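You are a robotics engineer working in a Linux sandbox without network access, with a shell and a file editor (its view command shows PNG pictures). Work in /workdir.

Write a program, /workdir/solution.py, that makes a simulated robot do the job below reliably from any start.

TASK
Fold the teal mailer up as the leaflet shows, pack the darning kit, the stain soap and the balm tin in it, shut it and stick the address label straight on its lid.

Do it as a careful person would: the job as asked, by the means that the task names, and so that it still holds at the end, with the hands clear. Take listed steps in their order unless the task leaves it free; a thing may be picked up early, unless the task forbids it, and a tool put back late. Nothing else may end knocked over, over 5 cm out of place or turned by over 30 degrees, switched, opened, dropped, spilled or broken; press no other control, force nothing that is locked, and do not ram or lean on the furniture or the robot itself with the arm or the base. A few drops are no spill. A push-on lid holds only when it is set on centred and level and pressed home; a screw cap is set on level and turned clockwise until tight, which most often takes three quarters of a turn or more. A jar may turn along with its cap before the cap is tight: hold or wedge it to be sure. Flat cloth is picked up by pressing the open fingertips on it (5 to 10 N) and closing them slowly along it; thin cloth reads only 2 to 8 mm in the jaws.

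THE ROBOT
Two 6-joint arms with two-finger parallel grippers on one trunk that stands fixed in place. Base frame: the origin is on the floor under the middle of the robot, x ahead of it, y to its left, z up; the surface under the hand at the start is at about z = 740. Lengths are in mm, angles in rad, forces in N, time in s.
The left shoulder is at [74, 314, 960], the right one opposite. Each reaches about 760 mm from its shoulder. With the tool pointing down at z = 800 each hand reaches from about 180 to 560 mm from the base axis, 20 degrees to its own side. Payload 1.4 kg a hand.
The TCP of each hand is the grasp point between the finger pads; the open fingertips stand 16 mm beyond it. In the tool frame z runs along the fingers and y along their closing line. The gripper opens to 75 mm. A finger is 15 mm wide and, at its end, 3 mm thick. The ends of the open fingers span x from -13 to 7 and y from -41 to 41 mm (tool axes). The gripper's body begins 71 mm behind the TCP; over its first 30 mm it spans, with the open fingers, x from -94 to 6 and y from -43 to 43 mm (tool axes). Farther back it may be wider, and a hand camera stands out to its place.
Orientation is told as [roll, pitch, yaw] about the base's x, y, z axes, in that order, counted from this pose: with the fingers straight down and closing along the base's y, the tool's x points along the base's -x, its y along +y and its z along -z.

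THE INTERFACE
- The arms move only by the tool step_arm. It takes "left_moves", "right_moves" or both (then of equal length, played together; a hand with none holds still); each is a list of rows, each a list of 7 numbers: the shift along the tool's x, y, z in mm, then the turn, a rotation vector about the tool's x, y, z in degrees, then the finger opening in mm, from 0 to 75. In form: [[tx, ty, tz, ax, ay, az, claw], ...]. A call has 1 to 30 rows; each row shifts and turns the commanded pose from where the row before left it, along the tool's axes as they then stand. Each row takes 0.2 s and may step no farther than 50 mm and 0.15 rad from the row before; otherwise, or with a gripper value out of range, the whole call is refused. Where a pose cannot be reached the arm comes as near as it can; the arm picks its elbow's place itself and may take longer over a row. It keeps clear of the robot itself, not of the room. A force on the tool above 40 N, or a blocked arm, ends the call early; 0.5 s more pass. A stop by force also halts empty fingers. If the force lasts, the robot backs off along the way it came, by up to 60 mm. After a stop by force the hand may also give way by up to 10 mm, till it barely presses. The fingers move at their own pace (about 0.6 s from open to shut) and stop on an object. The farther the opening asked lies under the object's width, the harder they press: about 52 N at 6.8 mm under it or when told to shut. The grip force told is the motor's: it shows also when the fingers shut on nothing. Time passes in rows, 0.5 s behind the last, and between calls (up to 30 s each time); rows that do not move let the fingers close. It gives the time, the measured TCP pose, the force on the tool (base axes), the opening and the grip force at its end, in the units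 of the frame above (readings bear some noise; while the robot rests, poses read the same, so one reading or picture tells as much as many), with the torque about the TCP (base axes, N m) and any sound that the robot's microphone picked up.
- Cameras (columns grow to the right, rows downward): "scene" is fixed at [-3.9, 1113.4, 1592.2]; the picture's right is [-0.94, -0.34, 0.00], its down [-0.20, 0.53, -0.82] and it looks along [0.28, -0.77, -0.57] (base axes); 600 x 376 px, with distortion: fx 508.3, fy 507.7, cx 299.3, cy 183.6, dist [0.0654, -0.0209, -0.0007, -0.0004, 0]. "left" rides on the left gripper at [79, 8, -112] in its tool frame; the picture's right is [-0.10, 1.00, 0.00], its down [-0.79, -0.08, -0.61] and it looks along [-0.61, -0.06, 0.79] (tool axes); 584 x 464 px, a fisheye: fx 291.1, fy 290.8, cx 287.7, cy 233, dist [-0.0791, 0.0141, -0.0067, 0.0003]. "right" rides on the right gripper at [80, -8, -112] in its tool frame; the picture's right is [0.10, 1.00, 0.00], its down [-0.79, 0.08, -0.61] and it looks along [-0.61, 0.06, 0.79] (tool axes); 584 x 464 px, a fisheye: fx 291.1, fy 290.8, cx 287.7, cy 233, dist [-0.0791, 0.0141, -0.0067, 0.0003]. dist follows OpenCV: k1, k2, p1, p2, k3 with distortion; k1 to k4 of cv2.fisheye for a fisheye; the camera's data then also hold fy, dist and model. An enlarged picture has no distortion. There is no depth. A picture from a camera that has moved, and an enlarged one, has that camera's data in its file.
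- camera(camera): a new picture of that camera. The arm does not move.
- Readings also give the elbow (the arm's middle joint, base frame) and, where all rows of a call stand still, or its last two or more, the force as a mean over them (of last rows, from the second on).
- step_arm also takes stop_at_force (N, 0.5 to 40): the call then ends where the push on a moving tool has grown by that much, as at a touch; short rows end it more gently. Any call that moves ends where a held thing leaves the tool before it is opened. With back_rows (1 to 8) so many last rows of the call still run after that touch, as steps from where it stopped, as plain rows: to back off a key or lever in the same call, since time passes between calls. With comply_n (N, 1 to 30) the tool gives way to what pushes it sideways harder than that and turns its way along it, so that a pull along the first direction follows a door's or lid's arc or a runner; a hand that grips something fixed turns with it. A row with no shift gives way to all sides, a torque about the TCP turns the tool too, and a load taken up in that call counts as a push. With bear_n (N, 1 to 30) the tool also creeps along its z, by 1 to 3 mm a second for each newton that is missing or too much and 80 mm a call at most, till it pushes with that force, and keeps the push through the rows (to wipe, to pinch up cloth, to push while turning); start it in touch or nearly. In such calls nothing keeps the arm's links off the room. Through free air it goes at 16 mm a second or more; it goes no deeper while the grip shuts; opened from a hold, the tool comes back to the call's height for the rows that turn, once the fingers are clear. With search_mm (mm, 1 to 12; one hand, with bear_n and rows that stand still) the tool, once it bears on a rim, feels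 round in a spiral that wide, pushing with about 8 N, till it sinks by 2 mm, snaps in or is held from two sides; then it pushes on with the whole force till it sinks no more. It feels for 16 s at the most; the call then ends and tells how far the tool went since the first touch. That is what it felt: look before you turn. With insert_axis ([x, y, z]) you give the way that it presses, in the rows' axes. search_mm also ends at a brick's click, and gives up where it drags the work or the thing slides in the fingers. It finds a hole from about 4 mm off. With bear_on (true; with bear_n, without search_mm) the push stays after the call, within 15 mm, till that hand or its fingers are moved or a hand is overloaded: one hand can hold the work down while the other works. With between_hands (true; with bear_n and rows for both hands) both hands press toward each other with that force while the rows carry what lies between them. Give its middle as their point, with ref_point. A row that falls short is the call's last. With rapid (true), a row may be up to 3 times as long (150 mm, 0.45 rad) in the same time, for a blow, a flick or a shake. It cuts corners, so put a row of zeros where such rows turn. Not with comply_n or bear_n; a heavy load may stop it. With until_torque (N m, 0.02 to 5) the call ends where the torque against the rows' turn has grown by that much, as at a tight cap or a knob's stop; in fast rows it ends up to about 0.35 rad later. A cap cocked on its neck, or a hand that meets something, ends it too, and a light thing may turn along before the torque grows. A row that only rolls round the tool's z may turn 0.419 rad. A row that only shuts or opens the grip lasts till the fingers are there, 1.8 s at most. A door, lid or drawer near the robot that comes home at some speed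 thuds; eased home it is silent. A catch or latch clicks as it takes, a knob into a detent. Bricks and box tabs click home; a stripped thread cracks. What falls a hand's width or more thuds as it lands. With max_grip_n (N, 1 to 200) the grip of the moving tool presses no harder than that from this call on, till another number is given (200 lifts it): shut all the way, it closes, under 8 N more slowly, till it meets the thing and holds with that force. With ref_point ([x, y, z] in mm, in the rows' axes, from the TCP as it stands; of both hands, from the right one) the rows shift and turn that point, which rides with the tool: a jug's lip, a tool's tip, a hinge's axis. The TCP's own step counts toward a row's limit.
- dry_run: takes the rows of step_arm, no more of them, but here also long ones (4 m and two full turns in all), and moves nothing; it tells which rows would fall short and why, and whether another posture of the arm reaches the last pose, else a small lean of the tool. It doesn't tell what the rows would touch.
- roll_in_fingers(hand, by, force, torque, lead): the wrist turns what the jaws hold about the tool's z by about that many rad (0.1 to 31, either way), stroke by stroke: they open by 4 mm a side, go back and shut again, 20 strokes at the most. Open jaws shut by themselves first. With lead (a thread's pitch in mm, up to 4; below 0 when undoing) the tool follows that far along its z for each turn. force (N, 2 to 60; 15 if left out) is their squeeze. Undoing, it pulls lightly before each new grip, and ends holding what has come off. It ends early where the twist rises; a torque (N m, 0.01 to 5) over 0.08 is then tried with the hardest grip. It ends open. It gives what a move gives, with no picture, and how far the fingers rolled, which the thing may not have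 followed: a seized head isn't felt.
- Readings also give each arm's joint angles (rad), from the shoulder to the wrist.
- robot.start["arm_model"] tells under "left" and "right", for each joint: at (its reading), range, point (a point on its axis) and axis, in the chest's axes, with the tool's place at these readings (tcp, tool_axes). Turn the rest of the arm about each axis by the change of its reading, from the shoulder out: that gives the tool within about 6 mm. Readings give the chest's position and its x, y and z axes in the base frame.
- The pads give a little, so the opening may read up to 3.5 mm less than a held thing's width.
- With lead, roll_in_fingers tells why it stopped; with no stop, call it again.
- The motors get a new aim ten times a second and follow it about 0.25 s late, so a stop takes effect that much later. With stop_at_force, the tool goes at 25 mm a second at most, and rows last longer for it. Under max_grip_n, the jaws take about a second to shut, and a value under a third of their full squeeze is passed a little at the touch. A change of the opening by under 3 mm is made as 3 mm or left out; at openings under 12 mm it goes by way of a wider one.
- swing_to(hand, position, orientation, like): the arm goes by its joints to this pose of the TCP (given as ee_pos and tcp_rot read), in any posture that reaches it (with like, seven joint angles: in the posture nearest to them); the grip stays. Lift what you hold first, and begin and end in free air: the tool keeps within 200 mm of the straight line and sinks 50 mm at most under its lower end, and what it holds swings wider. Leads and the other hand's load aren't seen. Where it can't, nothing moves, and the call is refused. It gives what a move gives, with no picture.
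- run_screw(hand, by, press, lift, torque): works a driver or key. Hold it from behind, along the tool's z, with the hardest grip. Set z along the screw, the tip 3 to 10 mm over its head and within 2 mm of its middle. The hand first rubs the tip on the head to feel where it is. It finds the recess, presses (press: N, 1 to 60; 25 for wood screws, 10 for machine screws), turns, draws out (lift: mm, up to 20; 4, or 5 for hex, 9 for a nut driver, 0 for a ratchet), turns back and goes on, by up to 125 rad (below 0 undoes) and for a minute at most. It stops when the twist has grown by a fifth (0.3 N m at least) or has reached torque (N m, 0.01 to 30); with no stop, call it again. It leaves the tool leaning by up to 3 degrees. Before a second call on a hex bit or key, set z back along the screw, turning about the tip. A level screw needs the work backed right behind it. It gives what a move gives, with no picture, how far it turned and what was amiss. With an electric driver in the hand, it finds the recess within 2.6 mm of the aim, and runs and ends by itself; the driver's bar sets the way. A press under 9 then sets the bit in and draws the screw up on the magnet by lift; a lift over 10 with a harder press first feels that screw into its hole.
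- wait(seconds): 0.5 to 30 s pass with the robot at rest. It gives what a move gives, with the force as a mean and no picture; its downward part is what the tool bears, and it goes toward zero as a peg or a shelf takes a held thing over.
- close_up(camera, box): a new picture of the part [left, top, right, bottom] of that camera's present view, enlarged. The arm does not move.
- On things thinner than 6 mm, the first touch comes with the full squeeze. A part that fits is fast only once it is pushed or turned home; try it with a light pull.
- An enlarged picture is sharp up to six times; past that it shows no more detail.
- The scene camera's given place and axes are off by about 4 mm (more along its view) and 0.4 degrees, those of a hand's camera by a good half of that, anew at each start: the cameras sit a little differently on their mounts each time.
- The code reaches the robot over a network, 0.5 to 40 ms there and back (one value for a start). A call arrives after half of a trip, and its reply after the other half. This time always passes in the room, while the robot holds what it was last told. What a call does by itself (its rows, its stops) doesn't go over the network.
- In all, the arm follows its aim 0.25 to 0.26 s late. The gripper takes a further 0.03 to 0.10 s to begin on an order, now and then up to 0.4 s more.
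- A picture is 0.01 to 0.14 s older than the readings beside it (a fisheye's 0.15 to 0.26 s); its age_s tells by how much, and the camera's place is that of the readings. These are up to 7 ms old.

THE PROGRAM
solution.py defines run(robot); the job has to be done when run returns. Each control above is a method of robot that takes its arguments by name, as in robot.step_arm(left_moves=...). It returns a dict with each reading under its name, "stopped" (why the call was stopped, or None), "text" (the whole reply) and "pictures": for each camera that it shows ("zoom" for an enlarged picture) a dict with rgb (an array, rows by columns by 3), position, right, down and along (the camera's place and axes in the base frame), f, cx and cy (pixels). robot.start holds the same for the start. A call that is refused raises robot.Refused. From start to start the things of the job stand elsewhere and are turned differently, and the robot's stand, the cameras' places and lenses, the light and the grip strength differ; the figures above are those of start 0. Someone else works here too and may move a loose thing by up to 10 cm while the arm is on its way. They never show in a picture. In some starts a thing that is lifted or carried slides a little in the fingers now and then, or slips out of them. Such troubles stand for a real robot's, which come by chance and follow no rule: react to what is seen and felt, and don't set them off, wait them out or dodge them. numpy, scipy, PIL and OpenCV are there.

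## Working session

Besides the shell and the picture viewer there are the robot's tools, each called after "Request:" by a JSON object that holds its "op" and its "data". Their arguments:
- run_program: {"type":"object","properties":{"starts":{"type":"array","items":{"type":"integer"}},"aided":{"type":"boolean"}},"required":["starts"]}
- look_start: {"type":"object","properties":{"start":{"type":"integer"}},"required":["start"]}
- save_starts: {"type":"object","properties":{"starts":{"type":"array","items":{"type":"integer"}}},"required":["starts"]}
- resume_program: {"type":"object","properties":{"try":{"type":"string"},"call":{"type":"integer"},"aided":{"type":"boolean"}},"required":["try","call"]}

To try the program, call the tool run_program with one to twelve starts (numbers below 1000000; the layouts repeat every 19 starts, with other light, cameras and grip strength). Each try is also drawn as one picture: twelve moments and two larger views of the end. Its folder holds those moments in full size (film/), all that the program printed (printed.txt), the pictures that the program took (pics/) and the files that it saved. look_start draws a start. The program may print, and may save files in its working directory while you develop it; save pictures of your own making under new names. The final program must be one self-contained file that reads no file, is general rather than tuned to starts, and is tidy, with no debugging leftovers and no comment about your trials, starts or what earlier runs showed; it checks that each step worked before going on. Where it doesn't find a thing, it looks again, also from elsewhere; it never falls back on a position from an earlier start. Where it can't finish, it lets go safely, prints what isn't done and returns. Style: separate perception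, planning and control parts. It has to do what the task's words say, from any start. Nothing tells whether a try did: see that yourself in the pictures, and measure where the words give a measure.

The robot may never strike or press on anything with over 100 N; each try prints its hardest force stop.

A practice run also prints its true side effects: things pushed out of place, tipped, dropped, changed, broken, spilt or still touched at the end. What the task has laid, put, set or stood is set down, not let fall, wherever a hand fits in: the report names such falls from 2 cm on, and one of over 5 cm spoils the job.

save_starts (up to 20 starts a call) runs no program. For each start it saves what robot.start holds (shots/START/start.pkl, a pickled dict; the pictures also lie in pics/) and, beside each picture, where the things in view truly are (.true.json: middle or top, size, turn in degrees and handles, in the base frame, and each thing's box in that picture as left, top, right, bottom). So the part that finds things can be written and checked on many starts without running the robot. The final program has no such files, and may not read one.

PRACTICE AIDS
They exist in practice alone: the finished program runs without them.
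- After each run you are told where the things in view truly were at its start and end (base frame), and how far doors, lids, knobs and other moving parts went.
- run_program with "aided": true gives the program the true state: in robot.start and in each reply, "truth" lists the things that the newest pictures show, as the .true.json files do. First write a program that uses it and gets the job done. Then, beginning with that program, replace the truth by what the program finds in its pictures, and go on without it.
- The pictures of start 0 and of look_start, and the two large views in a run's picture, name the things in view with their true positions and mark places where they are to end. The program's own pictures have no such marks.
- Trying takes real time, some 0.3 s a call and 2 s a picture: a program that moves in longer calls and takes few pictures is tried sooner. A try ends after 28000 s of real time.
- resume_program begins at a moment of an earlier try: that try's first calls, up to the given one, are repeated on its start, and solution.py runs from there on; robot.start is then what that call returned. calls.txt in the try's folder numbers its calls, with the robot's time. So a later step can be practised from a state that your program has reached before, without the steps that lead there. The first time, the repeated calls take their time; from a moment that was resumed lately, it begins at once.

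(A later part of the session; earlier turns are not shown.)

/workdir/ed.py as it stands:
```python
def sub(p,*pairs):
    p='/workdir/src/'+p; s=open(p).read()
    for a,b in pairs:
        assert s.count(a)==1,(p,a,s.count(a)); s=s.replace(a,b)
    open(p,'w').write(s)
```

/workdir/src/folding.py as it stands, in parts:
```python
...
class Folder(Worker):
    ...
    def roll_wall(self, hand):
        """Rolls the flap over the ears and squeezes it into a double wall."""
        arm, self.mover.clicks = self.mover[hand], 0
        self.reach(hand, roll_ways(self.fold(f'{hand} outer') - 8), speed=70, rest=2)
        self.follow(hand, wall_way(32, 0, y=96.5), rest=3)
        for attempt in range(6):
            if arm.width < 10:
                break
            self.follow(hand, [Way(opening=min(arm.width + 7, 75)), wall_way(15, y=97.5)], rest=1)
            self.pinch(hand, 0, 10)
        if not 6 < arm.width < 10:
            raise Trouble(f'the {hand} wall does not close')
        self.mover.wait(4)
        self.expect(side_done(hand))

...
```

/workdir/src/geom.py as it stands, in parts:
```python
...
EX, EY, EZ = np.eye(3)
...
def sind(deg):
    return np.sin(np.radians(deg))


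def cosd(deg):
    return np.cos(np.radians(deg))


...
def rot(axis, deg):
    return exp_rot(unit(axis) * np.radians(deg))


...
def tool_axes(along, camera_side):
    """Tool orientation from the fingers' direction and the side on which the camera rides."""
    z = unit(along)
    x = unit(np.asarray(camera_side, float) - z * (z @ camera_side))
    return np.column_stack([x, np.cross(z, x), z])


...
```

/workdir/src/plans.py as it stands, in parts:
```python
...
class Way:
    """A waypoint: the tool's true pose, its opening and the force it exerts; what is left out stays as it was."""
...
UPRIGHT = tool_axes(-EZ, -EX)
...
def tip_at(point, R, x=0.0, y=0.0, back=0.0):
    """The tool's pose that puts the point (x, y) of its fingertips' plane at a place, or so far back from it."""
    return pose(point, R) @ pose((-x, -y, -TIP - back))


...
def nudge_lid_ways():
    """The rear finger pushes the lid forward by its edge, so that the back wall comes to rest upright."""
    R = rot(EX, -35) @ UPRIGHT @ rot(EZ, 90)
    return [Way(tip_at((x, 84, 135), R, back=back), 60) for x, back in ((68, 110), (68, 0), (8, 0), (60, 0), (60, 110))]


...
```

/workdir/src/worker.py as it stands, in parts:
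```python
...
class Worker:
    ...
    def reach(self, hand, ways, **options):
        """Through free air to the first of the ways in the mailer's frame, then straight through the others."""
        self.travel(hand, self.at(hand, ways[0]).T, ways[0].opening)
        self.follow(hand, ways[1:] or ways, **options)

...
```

```bash
cd /workdir && cat src/arms.py src/closing.py src/labelling.py
```

```text
import re
import numpy as np
from geom import *
from plans import *

SHORTFALL = re.compile(r'(left|right) hand out of reach.*?row (\d+).*?short by ([\d.]+) mm and ([\d.]+) rad')


class Stopped(Trouble):
    """The robot has ended a move early."""


class Arm:
    """One arm: its readings, its commanded pose, and the calibration between read and true poses.

    The calibration holds six joint offsets (degrees), the shift and turn of the arm's foot and
    the shift and turn of the camera on its mount (mm, degrees).
    """
    SAG = np.radians([0, 0.08, 0.12, 0.3, 0, 0])
    STIFFNESS = vec(80, 80, 80, 10, 10, 10)

    def __init__(self, name, start):
        self.name = name
        self.chain = Chain(start['arm_model'][name], np.array(start['chest position']))
        self.calibration = np.zeros(18)
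        self.update(start)
        self.set_command(self.read)
        self.opening, self.in_doubt = self.width, False

    def update(self, reply):
        n = self.name
        self.read = pose(reply[n + '_ee_pos'], from_rpy(reply[n + '_tcp_rot']))
        self.q = self.chain.ik(self.read, np.array(reply[n + '_joint angles'])[Chain.USED], 4)[0]
        self.joints, self.width = reply[n + '_joint angles'], reply[n + '_gripper_width']
        self.grip = reply[n + '_grasp_force']

    def sag(self, q):
        """How far the joints give beyond their readings under the arm's own weight."""
        T, P, A = self.chain.frames(q)
        weights = [(12, (P[1] + P[2]) / 2), (10, (P[2] + P[3]) / 2), (4.5, (P[3] + P[4]) / 2),
                   (4, P[5]), (7, apply(T, (-40, 0, -100)))]
        torque = np.zeros(6)
        for j in (1, 2, 3):
            for w, c in weights[j - 1:]:
                torque[j] += w * (A[j][1] * (c - P[j])[0] - A[j][0] * (c - P[j])[1]) / 1000
        return self.SAG * torque

    def foot(self, c):
        p = self.chain.point[0]
        R = exp_rot(np.radians(c[9:12]))
        return pose(p - R @ p + c[6:9], R)

    def true_at(self, q, calibration=None, sag=None):
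        c = self.calibration if calibration is None else calibration
        return self.foot(c) @ self.chain.fk(q + np.radians(c[:6]) + (self.sag(q) if sag is None else sag))

    def joints_for(self, T, seed):
        """Motor angles near the seed that put the tool truly at T, and what is left of the error."""
        c = self.calibration
        offset = np.radians(c[:6])
        q, error = self.chain.ik(inv(self.foot(c)) @ T, seed + offset)
        return q - offset - self.sag(q), error

    def posture(self, T):
        """Motor angles for T, without the sag or the limits; None where it is too far."""
        q = self.chain.solve(inv(self.foot(self.calibration)) @ T)
        return None if q is None else q - np.radians(self.calibration[:6])

    @property
    def pose(self):
        return self.true_at(self.q)

    def lead(self, q, push):
        """How far the motors' aim has to lead for the fingertips to exert a force."""
        T, J = self.chain.jacobian(q)
        return J.T @ np.r_[push, np.cross(TIP * T[:3, 2], push)] / 1000 / self.STIFFNESS

    def set_command(self, T):
        self.command, self.command_q = T, self.chain.ik(T, self.q)[0]
        self.push, self.aim = np.zeros(3), self.true_at(self.command_q)

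    def settle(self, command, q, way):
        self.command, self.command_q = command, q
        self.aim, self.opening, self.push = way.T, way.opening, way.push

    def calibrate(self, calibration):
        self.calibration = calibration
        self.set_command(self.command)


def nearest_on_path(poses, T):
    between = [blend(A, B, s) for A, B in zip(poses, poses[1:]) for s in np.linspace(0, 1, 9)]
    return min(between, key=lambda P: np.hypot(*gap(P, T)))


class Mover:
    """Moves the hands along true poses in the base frame."""

    def __init__(self, robot):
        self.robot = robot
        self.arms = {h: Arm(h, robot.start) for h in SIDE}
        self.time = robot.start['time_s']
        self.clicks = 0

    def __getitem__(self, hand):
        return self.arms[hand]

    def take(self, reply):
        self.time = reply['time_s']
        self.clicks += sum(line.count('click') for line in reply['text'].split('\n') if line.startswith('heard'))
        for arm in self.arms.values():
            arm.update(reply)
        return reply

    def wait(self, seconds):
        self.take(self.robot.wait(seconds=float(np.clip(seconds, 0.5, 30))))

    def state(self, hand):
        arm = self[hand]
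        return Way(arm.aim, arm.opening, arm.push)

    def rows_through(self, paths, speed, turn):
        """Rows of (motor angles, waypoint) through the waypoints, of which each hand has equally many."""
        rows = {h: [] for h in paths}
        at = {h: self.state(h) for h in paths}
        q = {h: self[h].command_q for h in paths}
        for ways in zip(*paths.values()):
            to = {h: (way if isinstance(way, Way) else Way(way)).after(at[h]) for h, way in zip(paths, ways)}
            seconds = max(max(*(gap(at[h].T, to[h].T) / vec(speed, turn)), abs(to[h].opening - at[h].opening) / 70,
                              np.linalg.norm(to[h].push - at[h].push) / 20) for h in paths)
            n = max(1, int(np.ceil(seconds * 5 - 0.01)))
            for h in paths:
                a, b, arm = at[h], to[h], self[h]
                for s in np.arange(1, n + 1) / n:
                    way = a.toward(b, s)
                    q[h], error = arm.joints_for(way.T, q[h])
                    if error > 10 or arm.chain.margin(q[h]) < -0.12:
                        raise Trouble(f'the {h} hand cannot reach {np.round(way.T[:3, 3])}')
                    led = q[h] + arm.lead(q[h], way.push)
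                    rows[h].append((np.clip(led, *(arm.chain.range + (0.03, -0.03)).T), way))
            at = to
        return rows

    def refined(self, rows):
        """The rows, with those split that step farther than the robot allows."""
        out = {h: [] for h in rows}
        last = {h: self[h].command_q for h in rows}
        for row in zip(*rows.values()):
            row = dict(zip(rows, row))
            n = 1 + int(max(max(gap(self[h].chain.fk(last[h]), self[h].chain.fk(q)) / vec(46, 8.2))
                            for h, (q, _) in row.items()))
            for h, (q, way) in row.items():
                out[h] += [(last[h] + (q - last[h]) * (i + 1) / n, way) for i in range(n)]
                last[h] = q
        return out

    def send(self, rows, options):
        """One call of up to 30 rows; gives the reply and the poses that were asked for."""
        poses = {h: [self[h].command] + [self[h].chain.fk(q) for q, _ in r] for h, r in rows.items()}
        moves = {}
        for h, P in poses.items():
            steps = [inv(A) @ B for A, B in zip(P, P[1:])]
            moves[h + '_moves'] = [[*np.round(D[:3, 3], 4).tolist(), *np.round(np.degrees(rotvec(D[:3, :3])), 4).tolist(),
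                                    round(float(np.clip(way.opening, 0, 75)), 1)] for D, (_, way) in zip(steps, rows[h])]
        return self.take(self.robot.step_arm(**moves, **options)), poses

    def fall_short(self, rows, poses, shortfalls):
        """Notes where the robot has left the aims, when it has cut a row short and dropped the rest; gives that row."""
        row = min(int(row) for _, row, _, _ in shortfalls)
        missing = {hand: vec(float(mm), np.degrees(float(rad))) for hand, _, mm, rad in shortfalls}
        for h, P in poses.items():
            arm, step = self[h], np.array(gap(P[row - 1], P[row]))
            share = 1 - np.clip(missing.get(h, np.zeros(2)) @ step / (step @ step + 1e-9), 0, 1)
            (q, before), (_, after) = ([(arm.command_q, self.state(h))] + rows[h])[row - 1:row + 1]
            command = blend(P[row - 1], P[row], share)
            arm.settle(command, arm.chain.ik(command, q)[0], before.toward(after, share))
            arm.in_doubt |= h in missing
        return row

    def play(self, rows, rest=0, slack=6.0, **options):
        """Sends the rows; tells whether all of them ran. It goes on where a held thing has left or a row fell short by slack."""
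        rows = {h: r + r[-1:] * rest for h, r in rows.items()}
        resumed = 0
        while len(next(iter(rows.values()))):
            rows = self.refined(rows)
            reply, poses = self.send({h: r[:30] for h, r in rows.items()}, options)
            stopped, shortfalls = reply['stopped'] or '', SHORTFALL.findall(reply['text'])
            idle = {h: (self[h].command_q, self.state(h)) for h in SIDE if h not in rows}
            if 'now the measured' in stopped:
                for arm in self.arms.values():
                    arm.set_command(arm.read)
                if 'left the tool' not in stopped or resumed > 3:
                    if idle:
                        self.play({h: [row] for h, row in idle.items()})
                    return False
                done = int(re.search(r'row (\d+)', stopped).group(1))
                rows.update({h: [row] * len(next(iter(rows.values()))) for h, row in idle.items()})
            elif shortfalls:
                done = self.fall_short(rows, poses, shortfalls)
                if resumed > 15 or any(max(float(mm), 90 * float(rad)) > slack for _, _, mm, rad in shortfalls):
                    return False
                if done >= len(next(iter(rows.values()))) - rest:
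                    rows = {h: [(self[h].command_q, r[-1][1])] * max(rest, 1) for h, r in rows.items()}
                    done = 0
            elif stopped or 'out of reach' in reply['text']:
                for h, P in poses.items():
                    self[h].set_command(nearest_on_path(P, self[h].read))
                    self[h].in_doubt = True
                return False
            else:
                for h, r in rows.items():
                    self[h].settle(poses[h][-1], *r[:30][-1])
                rows = {h: r[30:] for h, r in rows.items()}
                continue
            resumed += 1
            rows = {h: r[min(done, len(r) - 1):] for h, r in rows.items()}
        return True

    def move(self, paths, speed=150, turn=36, rest=0, **options):
        """Straight lines through each hand's waypoints, at speed (mm/s) and turn (degrees/s) at the most."""
        paths = {h: p if isinstance(p, list) else [p] for h, p in paths.items()}
        if not self.play(self.rows_through(paths, speed, turn), rest, 35, **options):
            raise Stopped(f'the {" and ".join(paths)} hand was stopped on its way')

    def go(self, hand, path, **options):
        self.move({hand: path}, **options)

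    def press(self, hand, force, rest=2):
        """Bears down with that force, or with as much of it as the robot allows."""
        self.play(self.rows_through({hand: [Way(push=(0, 0, -force))]}, 60, 20), rest)

    def swing(self, hand, postures, opening=None, rest=0):
        """Goes by the joints through the postures."""
        arm, rows = self[hand], []
        opening = arm.opening if opening is None else opening
        for a, b in zip([arm.command_q] + postures, postures):
            P = arm.chain.fk(np.linspace(a, b, 11))
            n = 1 + int((np.array([gap(A, B) for A, B in zip(P, P[1:])]) * 10 / (40, 7.8)).max())
            rows += [(q, Way(arm.true_at(q), opening, np.zeros(3))) for q in np.linspace(a, b, n + 1)[1:]]
        if not self.play({hand: rows}, rest):
            raise Stopped(f'the {hand} arm was stopped on its way')
        if arm.in_doubt:
            self.confirm_aim(arm)

    def confirm_aim(self, arm):
        """Tells the robot an arm's aim outright, since rows only add to an aim that it may have changed."""
        try:
            self.take(self.robot.swing_to(hand=arm.name, position=arm.command[:3, 3].tolist(), like=list(arm.joints),
                                          orientation=[float(a) for a in to_rpy(arm.command[:3, :3])]))
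            arm.in_doubt = False
        except self.robot.Refused:
            pass
import numpy as np
from folding import *


class Closer(Folder):
    """Folds the lid's flaps and shuts the box."""

    def against(self, holder, ways, share, axes=(1, 1, 0)):
        """The holding hand's answer to the pushes of the working hand's ways."""
        return [Way(push=self.mover[holder].push - share * way.push * axes) for way in ways]

    def inspect_lid(self, hand, loose, near):
        if hand == 'right':
            self.inspect_held(hand, {'lid': 6} | loose, near, (30, 0, 100))
        else:
            self.inspect(hand, {'lid': 6} | loose, near, target=(30, 0, 100))

    def twist(self, hand, name, ways, rest_angle):
        """Breaks a flap's crease by turning the jaws about it, which leaves the lid nearly unloaded."""
        ways_in, twist, ways_out = ways
        self.inspect_lid(hand, {name: 4}, ways_in[0])
        for attempt in range(3):
            lid = self.fold('lid')
            leaning = self.room.mailer.T @ panel_pose('lid', {'back': 90, 'lid': lid}) @ inv(panel_pose('lid', {'back': 90}))
            self.travel(hand, placed(leaning, hand, ways_in[0]).T, ways_in[0].opening)
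            self.mover.go(hand, placed(leaning, hand, ways_in[1:]), rest=1)
            self.follow(hand, twist, rest=2)
            self.mover.wait(1)
            self.follow(hand, ways_out)
            self.expect({name: rest_angle})
            self.inspect_lid(hand, {name: 20}, ways_out[-1])
            if self.fold(name) > 30:
                return
        raise Trouble(f'the {name} cannot be creased')

    def crease_tuck(self):
        self.hold_wall()
        self.carry('left', 'tuck', 22)
        self.twist('right', 'tuck', tuck_twist_ways(), 45)
        self.rest('right')
        self.carry('left', 'shut', 18)

    def fold_wing(self, hand):
        """Creases a wing and lays it on the lid, where the jaws then hold both."""
        holder, name = OTHER[hand], f'{hand} wing'
        self.twist(hand, name, wing_twist_ways(), 48)
        for attempt in range(3):
            near, fold = wing_fold_ways(min(self.fold(name), 65))
            self.reach(hand, near, rest=1)
            fold = self.at(hand, fold)
            self.mover.move({hand: fold, holder: self.against(holder, fold, 0.7)}, speed=60, rest=3)
            if 4 < self.mover[hand].width < 16:
                self.expect({name: 172, 'lid': 3})
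                return
            self.follow(hand, wing_release_ways(3), speed=70)
            self.inspect_lid(hand, {name: 30}, near[0])
        raise Trouble(f'the {name} cannot be folded')

    def fold_wings(self):
        self.fold_wing('right')
        self.follow('left', [Way(push=NO_PUSH), Way(opening=40), wall_hold_way(90)])
        self.mover.go('right', Way(push=(0, 0, -4)))
        self.fold_wing('left')
        self.mover.wait(8)
        self.follow('left', wing_release_ways(3), speed=70)
        self.expect({'left wing': 100})

    def shut_lid(self):
        """The right hand lowers the lid halfway; the left one folds the tuck flap under, leads it in and presses."""
        self.rest('left')
        self.follow('right', [lower_lid_way(3, 0, 7)] + [lower_lid_way(a, 2, 7) for a in (15, 30, 46)], turn=20, rest=2)
        self.expect({'lid': 44})
        self.inspect('left', {'lid': 6, 'tuck': 8}, knee_ways(44, 42)[0][0], target=(0, 0, 100))
        lid = self.fold('lid')
        near, fold, lower = knee_ways(lid, min(self.fold('tuck'), 52))
        self.reach('left', near, rest=1)
        fold = self.at('left', fold)
        self.mover.move({'left': fold, 'right': self.against('right', fold, 0.8, 1)}, speed=50, rest=2)
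        self.mover.move({'left': self.at('left', lower[0]), 'right': Way(push=(0, 0, -2))}, speed=50, rest=3)
        self.follow('right', wing_release_ways(lid), speed=70)
        self.follow('left', lower[1:], speed=40, turn=20, rest=1)
        self.follow('left', lid_down_ways(), speed=50, turn=25, rest=1)
        self.expect({'lid': 90, 'tuck': 90, 'left wing': 90, 'right wing': 90})
        self.rest('right')
        self.press_lid()

    def press_lid(self):
        self.inspect('left', {'lid': 15}, press_lid_way(90, under=40))
        if self.fold('lid') < 70:
            raise Trouble('the tuck flap has not gone into the box')
        self.reach('left', [press_lid_way(90, under=under) for under in (45, 12, -3)], speed=60, rest=1)
        self.mover.go('left', Way(push=(0, 0, -9)), rest=3)
        self.mover.wait(10)
        self.follow('left', [Way(push=NO_PUSH), press_lid_way(90, under=60)])
        self.expect({'lid': 90})
import numpy as np
from survey import *


class Labeller(Surveyor):
    """Takes the address label off its feeder with the right hand and sticks it on the lid."""

    def find_label(self):
        room = self.room
        T, misfit = fit_solid([self.view_from('right', room.label[:3, 3], (240, 360), (55, 90))], 'label', room.label)
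        room.place_label(T if misfit < 3 else self.search('right', 'label'))

    def pick_label(self):
        """Pinches the end of the label that juts out and peels it off; gives the grip."""
        for attempt in range(4):
            self.find_label()
            grip = best_label_grip(self.mover.arms, self.room)
            near, pinch, lift = (placed(self.room.label, 'left', ways) for ways in pick_label_ways(grip))
            self.travel('right', near[0].T, near[0].opening, rest=2)
            T, misfit = fit_solid([self.eyes.take('right')], 'label', self.room.label, partly=True)
            if misfit < 4 and gap(T, self.room.label)[0] < 10 or attempt == 3:
                break
        self.mover.go('right', near[1:], speed=60, rest=2)
        self.mover.go('right', pinch, speed=15, rest=4)
        self.mover.go('right', lift, speed=50)
        return grip

    def label_in_hand(self, grip):
        """How far the label is shifted and turned from its proper place in the jaws; None where it is not there."""
        expected, views = self.mover['right'].aim @ held_label(grip), []
        for attempt, slopes in enumerate(((76, 90), (35, 55), (60, 90), (35, 90))):
            seen_from = [view.pose[:3, 3] for view in views]
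            views.append(self.view_from('left', expected[:3, 3], (200, 320), slopes, shun=seen_from, size=20))
            if attempt:
                T, misfit = fit_solid(views, 'label', expected, 50, (1, 1, 1, 0, 1, 1), partly=True)
                if misfit < 2 + 0.5 * attempt:
                    error = inv(expected) @ T
                    return pose((*error[:2, 3], 0), rot(EZ, heading(error)))
        return None

    def stick_label(self):
        for attempt in range(3):
            self.rest('left')
            grip = self.pick_label()
            self.travel('right', self.room.mailer.T @ LABEL_ON_LID @ shifted(lay_label_ways(grip)[0][0].T, (0, -20, 20)),
                        rest=2, margin=15)
            error = self.label_in_hand(grip)
            if error is not None:
                break
        else:
            raise Trouble('the label cannot be picked up')
        self.room.label = None
        self.inspect('left')
        lid = self.room.mailer.T @ LABEL_ON_LID
        arc, away = (placed(lid, 'left', ways) for ways in lay_label_ways(grip))
        correction = held_label(grip) @ inv(error) @ inv(held_label(grip))
        arc, away = ([Way(way.T @ correction, way.opening) for way in ways] for ways in (arc, away))
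        self.travel('left', lid @ shifted(hold_label_way(60).T, (20, 40, 0)), 0)
        self.mover.go('right', arc[0], speed=80)
        self.mover.go('right', arc[1:], speed=40, rest=2)
        self.mover.go('left', placed(lid, 'left', [hold_label_way(30), hold_label_way(3), hold_label_way(0, 4)]), speed=60, rest=2)
        self.mover.go('right', away[0], rest=2)
        self.mover.go('right', away[1:], speed=40)
        self.mover.go('left', placed(lid, 'left', [hold_label_way(0), hold_label_way(40)]), speed=60)
        self.rest('right')

    def smooth_label(self):
        """Presses the label on all over, and looks how it lies."""
        lid = self.room.mailer.T @ LABEL_ON_LID
        self.travel('left', lid @ smooth_label_way(30, 0, 45).T, 0)
        for x, y in ((30, -15), (30, 15), (0, 15), (0, -15), (-30, -15), (-30, 15)):
            self.mover.go('left', placed(lid, 'left', [smooth_label_way(x, y, 22), smooth_label_way(x, y, 0, 6)]), speed=60, rest=3)
            self.mover.go('left', placed(lid, 'left', [smooth_label_way(x, y, 0), smooth_label_way(x, y, 22)]), speed=60)
        T, misfit = fit_solid([self.view_from('left', lid[:3, 3], (260, 360), (60, 90))], 'label', lid, 40)
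        self.rest('left')
        if misfit > 4 or abs(heading(inv(lid) @ T)) > 8:
            raise Trouble('the label does not lie straight on the lid')
```

```bash
cd /workdir && python3 - <<'E'
from ed import sub
sub('plans.py',('''    R = rot(EX, -35) @ UPRIGHT @ rot(EZ, 90)
    return [Way(tip_at((x, 84, 135), R, back=back), 60) for x, back in ((68, 110), (68, 0), (8, 0), (60, 0), (60, 110))]''',
'''    R = rot(EZ, 15) @ tool_axes((0, -cosd(35), -sind(35)), -EZ)
    return [Way(tip_at((x, 88, 135), R, back=back), 60) for x, back in ((68, 100), (68, 0), (8, 0), (60, 0), (60, 100))]'''))
sub('folding.py',('''        arm, self.mover.clicks = self.mover[hand], 0
''','''        arm, self.mover.clicks = self.mover[hand], 0
        if hand == 'left':
            self.reach(hand, nudge_lid_ways(), speed=70)
'''))
E
cat dev.py; cat logs.sh; ./logs.sh 1 . 220 | tail -40
```

```text
# DEVELOPMENT HARNESS
import os, sys, pickle, time as _time, traceback, builtins
np.set_printoptions(precision=1, suppress=True, linewidth=220)
_log = open('log.txt', 'w')
def say(*a): builtins.print(*a, file=_log, flush=True)
SHORT = {'front wall': 'front', 'back wall': 'back', 'tuck flap': 'tuck'}
def _short(n):
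    n = n[12:]; n = SHORT.get(n, n)
    return n.replace(' lid wing', ' wing').replace(' wall top', ' top').replace(' wall', '')
def _abbr(n): return {'front': 'F', 'back': 'B', 'lid': 'L', 'tuck': 'T'}.get(n) or ''.join(w[0] for w in n.split())
def _fs(f): return ' '.join('%s%.0f' % (_abbr(k), v) for k, v in f.items() if abs(v) > 1.5)
def _key(r): return '%.1f_%.0f_%.0f' % (r['time_s'], sum(r['left_ee_pos']), sum(r['right_ee_pos']))
class Spy:
    def __init__(s, robot):
        s.robot, s.start, s.truth, s.all, s.calls, s.key, s.kcall, s.G = robot, dict(robot.start), [], {}, 0, None, 0, np.eye(4)
        s.Refused = getattr(robot, 'Refused', Exception); s.note(robot.start); s.now = robot.start['time_s']
    def note(s, r):
        if r.get('truth'):
            s.truth = r['truth']; s.all.update({t['name']: t for t in r['truth']})
        s.now = r.get('time_s', 0) or getattr(s, 'now', 0)
    def __getattr__(s, name):
        def call(**k):
            r = getattr(s.robot, name)(**k); s.calls += 1; s.note(r)
            if name == 'step_arm':
                s.key, s.kcall, s.last = _key(r), s.calls, r
                bad = [l for l in r['text'].split('\n') if 'out of reach' in l]
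                if r['stopped'] or bad: say('   STOP call', s.calls, (r['stopped'] or '')[:150], [b[:200] for b in bad], _where())
                for l in r['text'].split('\n'):
                    if l.startswith('heard'): say('   ', l, _where())
            return r
        return call
    def thing(s, name):
        t = s.all.get(name)
        return t and s.G @ pose((*t['centre'][:2], t['centre'][2] - t['size'][2] / 2), rot(EZ, t['yaw'] + (90 if name in ('teal mailer', 'address label') else 0)))
    def folds(s): return {_short(t['name']): t['now'] for t in s.truth if 'now' in t and t['name'].startswith('teal')}
    def brief(s):
        T = s.thing('teal mailer'); f = s.folds()
        return '' if T is None else 'TRUE %.0f,%.0f,%.0f t%g %s' % (T[0, 3], T[1, 3], heading(T), s.all['teal mailer']['tilt'], _fs({k: f[k] for k in PANELS if k in f}))
def _where(): return '<'.join('%s:%d' % (f.name, f.lineno) for f in traceback.extract_stack()[::-1] if f.name not in ('_where', 'call', 'send', 'play', 'move', 'go', 'swing', 'run', '<module>', 'wrapped', 'attempt'))[:70]
def _err(T, U, period=360): return 'none' if T is None or U is None else '%s %.0f' % ((inv(U) @ T)[:3, 3], wrap(heading(T) - heading(U), period))
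def _save(job, spy, index):
    state = dict(index=index, G=spy.G, all=spy.all, calls=spy.kcall, start={k: v for k, v in spy.first.items() if k != 'truth'},
                 arms={h: {k: v for k, v in vars(a).items() if k != 'chain'} for h, a in job.mover.arms.items()},
                 eyes=(job.eyes.mount, job.eyes.scene_error, job.eyes.table), mailer=(job.room.mailer.T, job.room.mailer.folds),
                 room={k: v for k, v in vars(job.room).items() if k != 'mailer'},
                 job={k: v for k, v in vars(job).items() if k not in ('mover', 'eyes', 'room')})
    os.makedirs('/tmp/states', exist_ok=True); pickle.dump(state, open('/tmp/states/' + spy.key, 'wb')); pickle.dump(state, open('state%02d.pkl' % index, 'wb'))
def _load(spy):
    want = np.array(_key(spy.start).split('_'), float)
    near = [f for f in os.listdir('/tmp/states') if (np.abs(np.array(f.split('_'), float) - want) <= (.25, 1, 1)).all()]
    return pickle.load(open(max(('/tmp/states/' + f for f in near), key=os.path.getmtime), 'rb'))
def restore(spy, s):
    spy.start, spy.G, spy.all, spy.calls = s['start'], s['G'], s['all'] | spy.all, s['calls']; job = Job(spy)
    for h, v in s['arms'].items(): vars(job.mover[h]).update(v)
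    job.eyes.mount, job.eyes.scene_error, job.eyes.table = s['eyes']
    vars(job.room).update(s['room']); job.room.mailer = Mailer(*s['mailer']); vars(job).update(s['job'])
    return job
def run(robot):
    global SPY
    SPY = spy = Spy(robot); first = 0
    if robot.start['time_s'] > 0:
        s = _load(spy); job = restore(spy, s); first = s['index']; job.mover.take(robot.start); spy.key, spy.kcall = _key(robot.start), spy.calls
    else: job = Job(spy)
    spy.first, spy.job = spy.start, job; t0 = _time.process_time()
    exec(open('/workdir/hooks.py').read(), globals())
    try:
        for i, step in list(enumerate(job.steps()))[first:LAST + 1]:
            name = getattr(step, '__name__', None) or step.func.__name__ + str(step.args)
            if i: _save(job, spy, i)
            say('== %d %s call %d t=%.0f' % (i, name, spy.kcall, spy.now), spy.brief())
            step(); after(job, spy, i)
        if spy.key: _save(job, spy, i + 1)
        say('== END call %d t=%.0f cpu %.0f' % (spy.kcall, spy.now, _time.process_time() - t0), spy.brief())
    except Exception as e:
        say('FAIL', repr(e), [(f.name, f.lineno) for f in traceback.extract_tb(e.__traceback__)][1:], 'call', spy.calls, spy.brief())
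        failed(job, spy)
#!/bin/bash
# logs.sh N [grep pattern]: logs of the newest N runs
cd /workdir; for d in $(ls -d runs/*/ | sort -V | tail -${1:-1}); do echo "#### $d"; grep -E "${2:-.}" $d/log.txt | cut -c1-${3:-250}; done
    @2194 c166 l tip[-18. 103.  63.] lag[ 2.  6. 32.] a2 w34.4 410,2,-8 t0 F86 lfe90 lbe84 lw10 lo42 lt57 li64
    @2195 c167 l tip[-17. 105.  62.] lag[ 2.  9. 31.] a2 w34.0 410,2,-8 t0 F86 lfe90 lbe84 lw10 lo39 lt58 li64
    @2196 c168 l tip[-21. 133.  28.] lag[ 0. 35. 10.] a7 w33.2 410,1,-9 t0 F89 lfe63 lbe83 lw10 lt61 li73
    @2194 c169 l tip[-20. 131.  31.] lag[ 2. 34.  1.] a7 w33.2 410,1,-9 t0 F89 lfe63 lbe83 lw10 lt62 li72
    @2195 c170 l tip[-20. 131.  31.] lag[ 2. 34.  1.] a7 w33.2 410,1,-9 t0 F88 lfe63 lbe83 lw10 lt62 li72
    @2196 c171 l tip[-21. 133.  28.] lag[ 0. 35. 10.] a8 w33.2 410,1,-9 t0 F89 lfe62 lbe83 lw10 lt57 li77
    @2197 c172 l tip[-19. 137.  30.] lag[2. 5. 2.] a1 w31.8 410,1,-9 t0 F88 lfe59 lbe83 lw10 lt58 li74
   STOP call 173 stopped in row 3 (left hand): the held thing left the tool; the commanded pose is now the measured one [] _move:42<lock_wall:2198<_run_code:88<_run_module_as_main:203
    @2198 c174 l tip[-5. 90. 84.] lag[ 0. -2.  4.] a0 w0.0 410,2,-8 t0 F87 lfe73 lbe83 lw10 lo12 lt42 li66
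    @2200 c175 l tip[-16.  96.  63.] lag[-11.   3.  -8.] a2 w0.0 410,2,-8 t0 F87 lfe73 lbe83 lw10 lo12 lt42 li66
    @2200 c176 l tip[-28. 104.  49.] lag[-23.  11. -21.] a6 w0.0 410,2,-8 t0 F87 lfe64 lbe83 lw10 lo12 lt42 li66
    @2200 c177 l tip[-75. 126.  15.] lag[-71.  34. -56.] a18 w0.0 409,2,-8 t0 F86 B89 lfe-44 lbe83 lt31 li56
    @2201 c178 l tip[-4. 93. 97.] lag[-1.  0. -4.] a0 w0.0 409,2,-8 t0 F86 lfe-12 lbe83 lw10 lo11 lt31 li56
    @2204 c179 l tip[-18.  95.  35.] lag[ 1. -2.  4.] a1 w36.0 409,2,-8 t0 F86 lfe-12 lbe83 lw10 lo11 lt31 li56
    @2194 c180 l tip[-18.  96.  32.] lag[ 1. -1.  1.] a0 w21.2 409,2,-8 t0 F86 lfe-12 lbe83 lw10 lo11 lt31 li56
    @2195 c181 l tip[-18.  96.  32.] lag[ 1. -1.  1.] a0 w0.0 409,2,-8 t0 F86 lfe-12 lbe83 lw10 lo11 lt31 li56
    @2196 c182 l tip[-42. 106.   4.] lag[-23.   9. -15.] a5 w0.0 409,2,-8 t0 F86 B89 lfe-9 lbe83 lo5 lt31 li56
    @2194 c183 l tip[-22.  98.  28.] lag[-3.  1. -3.] a0 w19.6 409,2,-8 t0 F86 lfe-9 lbe83 lw10 lo8 lt32 li56
    @2195 c184 l tip[-21.  97.  30.] lag[-3.  0. -1.] a0 w0.0 409,2,-8 t0 F86 lfe-9 lbe83 lw10 lo8 lt32 li56
    @2196 c185 l tip[-41. 107.   4.] lag[-24.   9. -15.] a5 w0.0 409,2,-7 t0 F85 B89 lfe-9 lbe83 lo3 lt32 li56
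    @2197 c186 l tip[-39. 104.   5.] lag[ 2. -2.  2.] a1 w29.8 409,2,-7 t0 F86 B89 lfe-9 lbe83 lo4 lt32 li56
    @2198 c187 l tip[-1. 91. 83.] lag[ 1. -1.  4.] a1 w0.0 409,3,-7 t0 F86 lfe-9 lbe83 lw10 lo8 lt32 li56
    @2200 c188 l tip[-14.  95.  63.] lag[-12.   3.  -8.] a3 w0.0 409,3,-7 t0 F86 lfe-9 lbe83 lw10 lo8 lt32 li56
    @2200 c189 l tip[-40. 110.  38.] lag[-38.  17. -33.] a10 w0.0 409,2,-7 t0 F86 lfe-9 lbe83 lw10 lo8 lt32 li56
    @2200 c190 l tip[-75. 128.  14.] lag[-73.  36. -57.] a18 w0.0 409,3,-7 t0 F86 B89 lfe-43 lbe83 lt31 li55
    @2201 c191 l tip[-3. 92. 98.] lag[-1.  0. -3.] a0 w0.0 409,3,-7 t0 F86 lfe-11 lbe83 lw10 lo11 lt31 li54
    @2204 c192 l tip[-16.  95.  34.] lag[ 1. -1.  3.] a1 w36.0 409,3,-7 t0 F86 lfe-11 lbe83 lw10 lo11 lt31 li54
    @2194 c193 l tip[-17.  96.  32.] lag[-0. -0.  1.] a0 w21.2 409,3,-7 t0 F86 lfe-11 lbe83 lw10 lo11 lt31 li54
    @2195 c194 l tip[-17.  96.  32.] lag[-0. -0.  1.] a0 w0.0 409,3,-7 t0 F86 lfe-11 lbe83 lw10 lo11 lt31 li54
    @2196 c195 l tip[-41. 106.   4.] lag[-24.  10. -15.] a5 w0.0 409,3,-7 t0 F86 B89 lfe-9 lbe83 lo4 lt31 li54
    @2194 c196 l tip[-18.  97.  28.] lag[-1.  0. -3.] a0 w19.8 409,3,-7 t0 F86 lfe-9 lbe83 lw10 lo8 lt32 li54
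    @2195 c197 l tip[-18.  96.  29.] lag[-1. -0. -2.] a0 w0.0 409,3,-7 t0 F86 lfe-9 lbe83 lw10 lo8 lt32 li54
    @2196 c198 l tip[-41. 106.   4.] lag[-25.  10. -15.] a6 w0.0 408,3,-7 t0 F86 B89 lfe-9 lbe83 lt32 li54
    @2197 c199 l tip[-39. 104.   5.] lag[ 2. -2.  2.] a1 w29.8 408,3,-7 t0 F86 B89 lfe-9 lbe83 lo4 lt32 li54
    @2198 c200 l tip[-2. 91. 84.] lag[-0. -1.  4.] a0 w0.0 408,3,-7 t0 F86 lfe-9 lbe83 lw10 lo8 lt32 li54
    @2200 c201 l tip[-12.  95.  63.] lag[-10.   3.  -8.] a2 w0.0 408,3,-7 t0 F86 lfe-9 lbe83 lw10 lo8 lt32 li54
    @2200 c202 l tip[-37. 109.  40.] lag[-36.  17. -31.] a9 w0.0 408,3,-7 t0 F86 lfe-9 lbe83 lw10 lo8 lt32 li54
    @2200 c203 l tip[-74. 128.  14.] lag[-73.  36. -57.] a18 w0.0 408,3,-7 t0 F86 B89 lfe-41 lbe83 lt30 li53
    @2201 c204 l tip[-2. 91. 98.] lag[-1. -1. -3.] a0 w0.0 408,3,-7 t0 F86 lfe-11 lbe83 lw10 lo11 lt31 li53
FAIL Trouble('the tabs of the left wall do not click in') [('lock_wall', 2206)] call 204 TRUE 408,3,-7 t0 F86 lfe-11 lbe83 lw10 lo11 lt31 li53
```

```bash
cd /workdir && ./logs.sh 1 . 200 | head -24; python3 build.py dev
```

```text
#### runs/107_start7/
== 8 roll_wall('left',) call 147 t=324 TRUE 409,1,-9 t0 F87 B82 lw10 rbe-33
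    @2175 c149 l tip[-18.  93.  36.] lag[3. 2. 6.] a1 w36.2 409,1,-9 t0 F87 B83 lfe90 lbe89 lo89 lt81 li69
    @2176 c150 l tip[-19.  98.  34.] lag[2. 3. 2.] a1 w8.4 409,1,-9 t0 F87 lfe90 lbe90 lw10 lo90 lt68 li112
== 9 lock_wall('left',) call 150 t=338 TRUE 409,1,-9 t0 F87 lfe90 lbe90 lw10 lo90 lt68 li112
    @2194 c152 l tip[-18.  96.  35.] lag[ 2. -2.  4.] a1 w20.0 409,1,-9 t0 F87 lfe90 lbe89 lw10 lo89 lt66 li98
   STOP call 153 stopped in row 1 (left hand): the held thing left the tool; the commanded pose is now the measured one [] _move:42<lock_wall:2195<_run_code:88<_run_module_as_main:203
    @2195 c154 l tip[-17.  99.  35.] lag[3. 2. 4.] a1 w8.8 410,2,-8 t0 F86 lfe90 lbe90 lw10 lo90 lt69 li111
    @2196 c155 l tip[-18. 100.  32.] lag[ 1.  3. 13.] a1 w8.8 410,2,-8 t0 F86 lfe90 lbe90 lw10 lo90 lt69 li111
    @2194 c156 l tip[-23.  96.  26.] lag[-3. -1. -4.] a1 w20.2 410,2,-8 t0 F86 B84 lfe90 lbe90 lo89 lt65 li103
    @2195 c157 l tip[-23.  99.  26.] lag[-4.  2. -4.] a1 w8.8 410,2,-8 t0 F86 lfe90 lbe90 lw10 lo90 lt70 li110
    @2196 c158 l tip[-25. 100.  24.] lag[-5.  3.  6.] a1 w8.8 410,2,-8 t0 F86 lfe90 lbe90 lw10 lo90 lt70 li110
    @2197 c159 l tip[-23.  96.  26.] lag[ 2. -3.  2.] a1 w29.6 410,2,-8 t0 F86 B84 lfe90 lbe89 lo89 lt66 li97
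    @2198 c160 l tip[-5. 92. 83.] lag[-0. -0.  3.] a0 w0.0 410,2,-8 t0 F86 lfe89 lbe87 lw10 lo51 lt42 li67
    @2200 c161 l tip[-7. 93. 73.] lag[-2.  0.  2.] a1 w0.0 410,2,-8 t0 F86 lfe89 lbe90 lw10 lo51 lt46 li72
    @2200 c162 l tip[-8. 93. 71.] lag[-3.  0.  0.] a1 w0.0 410,2,-8 t0 F86 lfe89 lbe91 lw10 lo52 lt46 li72
    @2200 c163 l tip[-11.  93.  68.] lag[-6. -0. -3.] a1 w0.0 410,2,-8 t0 F86 lfe91 lbe96 lw10 lo54 lt41 li77
    @2201 c164 l tip[-8. 90. 97.] lag[-3. -2. -4.] a1 w0.0 410,2,-8 t0 F86 lfe91 lbe87 lw10 lo52 lt41 li66
    @2204 c165 l tip[-18. 100.  66.] lag[ 2.  3. 35.] a1 w36.2 410,2,-8 t0 F86 lfe90 lbe82 lw10 lo45 lt55 li64
    @2194 c166 l tip[-18. 103.  63.] lag[ 2.  6. 32.] a2 w34.4 410,2,-8 t0 F86 lfe90 lbe84 lw10 lo42 lt57 li64
    @2195 c167 l tip[-17. 105.  62.] lag[ 2.  9. 31.] a2 w34.0 410,2,-8 t0 F86 lfe90 lbe84 lw10 lo39 lt58 li64
    @2196 c168 l tip[-21. 133.  28.] lag[ 0. 35. 10.] a7 w33.2 410,1,-9 t0 F89 lfe63 lbe83 lw10 lt61 li73
    @2194 c169 l tip[-20. 131.  31.] lag[ 2. 34.  1.] a7 w33.2 410,1,-9 t0 F89 lfe63 lbe83 lw10 lt62 li72
    @2195 c170 l tip[-20. 131.  31.] lag[ 2. 34.  1.] a7 w33.2 410,1,-9 t0 F88 lfe63 lbe83 lw10 lt62 li72
2666 lines
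```

Request:
{"op": "resume_program", "data": {"try": "106_start7", "call": 147, "aided": true}}

```text
start 7: the program ran to its end; ended at 366 s after 20 calls; force stops 0; side effects: care parcel front is still touched; care parcel left inner is still touched; care parcel left dust is still touched; picture: runs/108_start7/film.png
truly, at the start (base frame, mm): teal mailer middle [406.0, 30.0, 741.0], turned -70.0 degrees; darning kit middle [538.0, 412.0, 748.0], turned -142.0 degrees; teal mailer inside top [409.0, 32.0, 743.0], turned -70.0 degrees; stain soap middle [440.0, 423.0, 748.0], turned -103.0 degrees; balm tin middle [676.0, 329.0, 748.0], turned 122.0 degrees; address label middle [544.0, -217.0, 815.0], turned -110.0 degrees; teal mailer front wall middle [313.0, -2.0, 741.0], turned to 0.0 degrees (shut 90.0, open 0.0); teal mailer right front ear middle [357.0, -123.0, 741.0], turned to -0.0 degrees (shut 90.0, open 0.0); teal mailer left front ear middle [271.0, 119.0, 741.0], turned to -0.0 degrees (shut 90.0, open 0.0); teal mailer left inner wall middle [335.0, 230.0, 741.0], turned to 0.0 degrees (shut 90.0, open 0.0); teal mailer left wall top middle [347.0, 195.0, 741.0], turned to 0.0 degrees (shut 90.0, open 0.0); teal mailer right outer wall middle [451.0, -99.0, 741.0], turned to 0.0 degrees (shut 90.0, open 0.0); teal mailer left outer wall middle [360.0, 160.0, 741.0], turned to 0.0 degrees (shut 90.0, open 0.0); teal mailer right wall top middle [464.0, -134.0, 741.0], turned to 0.0 degrees (shut 90.0, open 0.0); teal mailer left back ear middle [454.0, 184.0, 741.0], turned to 0.0 degrees (shut 90.0, open 0.0); teal mailer right inner wall middle [476.0, -169.0, 741.0], turned to 0.0 degrees (shut 90.0, open 0.0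)
truly, at the end (base frame, mm): teal mailer middle [408.0, -1.0, 741.0], turned -99.0 degrees; darning kit middle [538.0, 412.0, 748.0], turned -142.0 degrees; teal mailer inside top [412.0, -2.0, 743.0], turned -99.0 degrees; stain soap middle [440.0, 423.0, 748.0], turned -103.0 degrees; balm tin middle [371.0, 592.0, 748.0], turned 162.0 degrees; address label middle [544.0, -217.0, 815.0], turned -110.0 degrees; teal mailer left front ear middle [387.0, 103.0, 776.0], turned to 90.5 degrees (shut 90.0, open 0.0); teal mailer left inner wall middle [421.0, 82.0, 782.0], turned to 86.8 degrees (shut 90.0, open 0.0); teal mailer left outer wall middle [425.0, 102.0, 776.0], turned to 88.7 degrees (shut 90.0, open 0.0); teal mailer left wall top middle [424.0, 99.0, 811.0], turned to 69.4 degrees (shut 90.0, open 0.0); teal mailer right front ear middle [323.0, -118.0, 774.0], turned to 1.0 degrees (shut 90.0, open 0.0); teal mailer left back ear middle [463.0, 91.0, 778.0], turned to 89.3 degrees (shut 90.0, open 0.0); teal mailer front wall middle [343.0, 9.0, 775.0], turned to 86.5 degrees (shut 90.0, open 0.0); teal mailer right outer wall middle [386.0, -137.0, 742.0], turned to 0.4 degrees (shut 90.0, open 0.0); teal mailer right wall top middle [380.0, -174.0, 742.0], turned to 0.8 degrees (shut 90.0, open 0.0); teal mailer back wall middle [476.0, -12.0, 775.0], turned to 82.2 degrees (shut 90.0, open 0.0)
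truly, parts that move: teal mailer front wall turns from 90 (shut) to 0 (open) degrees: 0 at the start, 0 to 87.5 on the way, 86.5 at the end; teal mailer right front ear turns from 90 (shut) to 0 (open) degrees: -0 at the start, -0 to 1.8 on the way, 1 at the end; teal mailer left front ear turns from 90 (shut) to 0 (open) degrees: -0 at the start, -0 to 153.1 on the way, 90.5 at the end; teal mailer left inner wall turns from 90 (shut) to 0 (open) degrees: 0 at the start, 0 to 86.8 on the way, 86.8 at the end; teal mailer left wall top turns from 90 (shut) to 0 (open) degrees: 0 at the start, 0 to 79.9 on the way, 69.4 at the end; teal mailer right outer wall turns from 90 (shut) to 0 (open) degrees: 0 at the start, 0 to 2.4 on the way, 0.4 at the end; teal mailer left outer wall turns from 90 (shut) to 0 (open) degrees: 0 at the start, -0.2 to 88.7 on the way, 88.7 at the end; teal mailer right wall top turns from 90 (shut) to 0 (open) degrees: 0 at the start, 0 to 0.9 on the way, 0.8 at the end
```

```bash
cd /workdir && ./logs.sh 1 . 200 | head -24
```

```text
#### runs/108_start7/
== 8 roll_wall('left',) call 147 t=324 TRUE 409,1,-9 t0 F87 B82 lw10 rbe-33
    @2185 c149 l tip[ 42. 164. 189.] lag[-1.  0. -4.] a1 w60.0 407,3,-8 t0 F88 B92 lw12 rbe-33
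    @2186 c151 l tip[-12.  93.  44.] lag[ 8.  1. 14.] a2 w34.4 409,0,-9 t0 F86 B83 lfe90 lbe89 lw77 lo88 lt80 li64
    @2187 c152 l tip[-14.  91.  44.] lag[ 7. -4. 11.] a4 w34.0 409,0,-9 t0 F86 lfe90 lbe89 lw77 lo88 lt78 li66
    @2191 c153 l tip[-11.  91.  30.] lag[ 9. -5. 14.] a2 w41.2 409,0,-9 t0 F86 B83 lfe90 lbe89 lw66 lo88 lt77 li72
    @2192 c154 l tip[-12.  91.  30.] lag[ 9. -5. 14.] a3 w34.8 410,0,-9 t0 F86 B83 lfe90 lbe89 lw69 lo89 lt76 li77
  pinch left 34.8 False
    @2191 c155 l tip[-15.  92.  25.] lag[ 7. -4.  9.] a2 w42.0 410,0,-9 t0 F86 B83 lfe90 lbe89 lw64 lo89 lt74 li78
    @2192 c156 l tip[-15.  91.  25.] lag[ 7. -5.  9.] a2 w34.0 410,0,-9 t0 F86 B82 lfe90 lbe89 lw69 lo89 lt74 li82
  pinch left 34.0 False
    @2191 c157 l tip[-15.  91.  24.] lag[ 7. -5.  8.] a2 w41.2 410,0,-9 t0 F86 B82 lfe90 lbe89 lw67 lo89 lt72 li80
    @2192 c158 l tip[-15.  91.  24.] lag[ 7. -5.  8.] a2 w33.8 410,0,-9 t0 F86 B82 lfe90 lbe89 lo89 lt72 li84
  pinch left 33.8 False
    @2191 c159 l tip[-16.  91.  23.] lag[ 6. -5.  7.] a2 w40.8 410,0,-9 t0 F86 B82 lfe90 lbe89 lo89 lt71 li82
    @2192 c160 l tip[-16.  91.  23.] lag[ 6. -5.  7.] a2 w33.6 410,0,-9 t0 F86 B82 lfe90 lbe89 lo89 lt71 li85
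  pinch left 33.6 False
    @2191 c161 l tip[-16.  91.  23.] lag[ 6. -5.  7.] a2 w40.8 410,0,-9 t0 F86 B82 lfe90 lbe89 lo89 lt70 li83
    @2192 c162 l tip[-16.  91.  23.] lag[ 6. -6.  7.] a2 w33.6 410,0,-9 t0 F86 B82 lfe90 lbe89 lo89 lt70 li86
  pinch left 33.6 False
    @2191 c163 l tip[-16.  91.  23.] lag[ 5. -6.  7.] a2 w40.8 410,0,-9 t0 F86 B82 lfe90 lbe89 lo89 lt70 li84
    @2192 c164 l tip[-17.  91.  23.] lag[ 5. -6.  7.] a2 w33.6 410,0,-9 t0 F86 B82 lfe90 lbe89 lo89 lt69 li87
  pinch left 33.6 False
FAIL Trouble('the left wall does not close') [('roll_wall', 2194)] call 164 TRUE 410,0,-9 t0 F86 B82 lfe90 lbe89 lo89 lt69 li87
```

```bash
cd /workdir && ls runs/108_start7 runs/108_start7/pics runs/108_start7/film; cat tile.py; grep -n "B[0-9]" runs/10[4-6]_start*/log.txt | grep -E "== (7|8|9|10|12|13|14|15) " | cut -c1-170
```

```text
runs/108_start7:
calls.txt
film
film.png
log.txt
pics
printed.txt
solution.py
state08.pkl

runs/108_start7/film:
00_0s.png
01_17s.png
02_37s.png
03_57s.png
04_83s.png
05_113s.png
06_148s.png
07_178s.png
08_222s.png
09_265s.png
10_320s.png
11_366s.png

runs/108_start7/pics:
199_zoom.json
199_zoom.png
200_left.json
200_left.png
201_right.json
201_right.png
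import sys,cv2,numpy as np,os
def tile(files,out,cols=3,w=600,label=True):
    ims=[]
    for f in files:
        im=cv2.imread(f) if isinstance(f,str) else f
        if im is None: continue
        s=w/im.shape[1]; im=cv2.resize(im,None,fx=s,fy=s,interpolation=cv2.INTER_AREA if s<1 else cv2.INTER_CUBIC)
        if label and isinstance(f,str): cv2.putText(im,os.path.basename(f)[:-4],(4,16),0,0.55,(0,0,255),2)
        ims.append(im)
    rows=[]
    for j in range(0,len(ims),cols):
        sub=ims[j:j+cols]; h=max(i.shape[0] for i in sub)
        row=np.zeros((h,w*cols,3),np.uint8)
        for k,i in enumerate(sub): row[:i.shape[0],k*w:k*w+min(w,i.shape[1])]=i[:,:w]
        rows.append(row)
    cv2.imwrite(out,np.vstack(rows))
if __name__=='__main__':
    tile(sys.argv[4:],sys.argv[1],int(sys.argv[2]),int(sys.argv[3]))
runs/105_start0/log.txt:28:== 8 roll_wall('left',) call 150 t=329 TRUE 409,-4,-9 t0 F86 B82 lw9 rbe-34
runs/105_start0/log.txt:42:== 13 roll_wall('right',) call 200 t=446 TRUE 426,53,8 t1 F87 B88 lfe90 lbe90 lw9 lo90 lt86 li94
runs/105_start6/log.txt:28:== 8 roll_wall('left',) call 154 t=330 TRUE 412,1,-9 t0 F86 B82 lw7 rbe-34
runs/105_start6/log.txt:40:== 12 raise_flap('right',) call 197 t=433 TRUE 384,50,5 t0 F86 B89 lfe90 lbe90 lo90 lt82 li98
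runs/105_start7/log.txt:27:== 8 roll_wall('left',) call 148 t=327 TRUE 407,1,-9 t0 F87 B82 lw7 rbe-33
runs/106_start4/log.txt:26:== 8 roll_wall('left',) call 137 t=307 TRUE 399,10,-10 t0 F87 B83 lw8 rbe-33
runs/106_start7/log.txt:27:== 8 roll_wall('left',) call 147 t=324 TRUE 409,1,-9 t0 F87 B82 lw10 rbe-33
```

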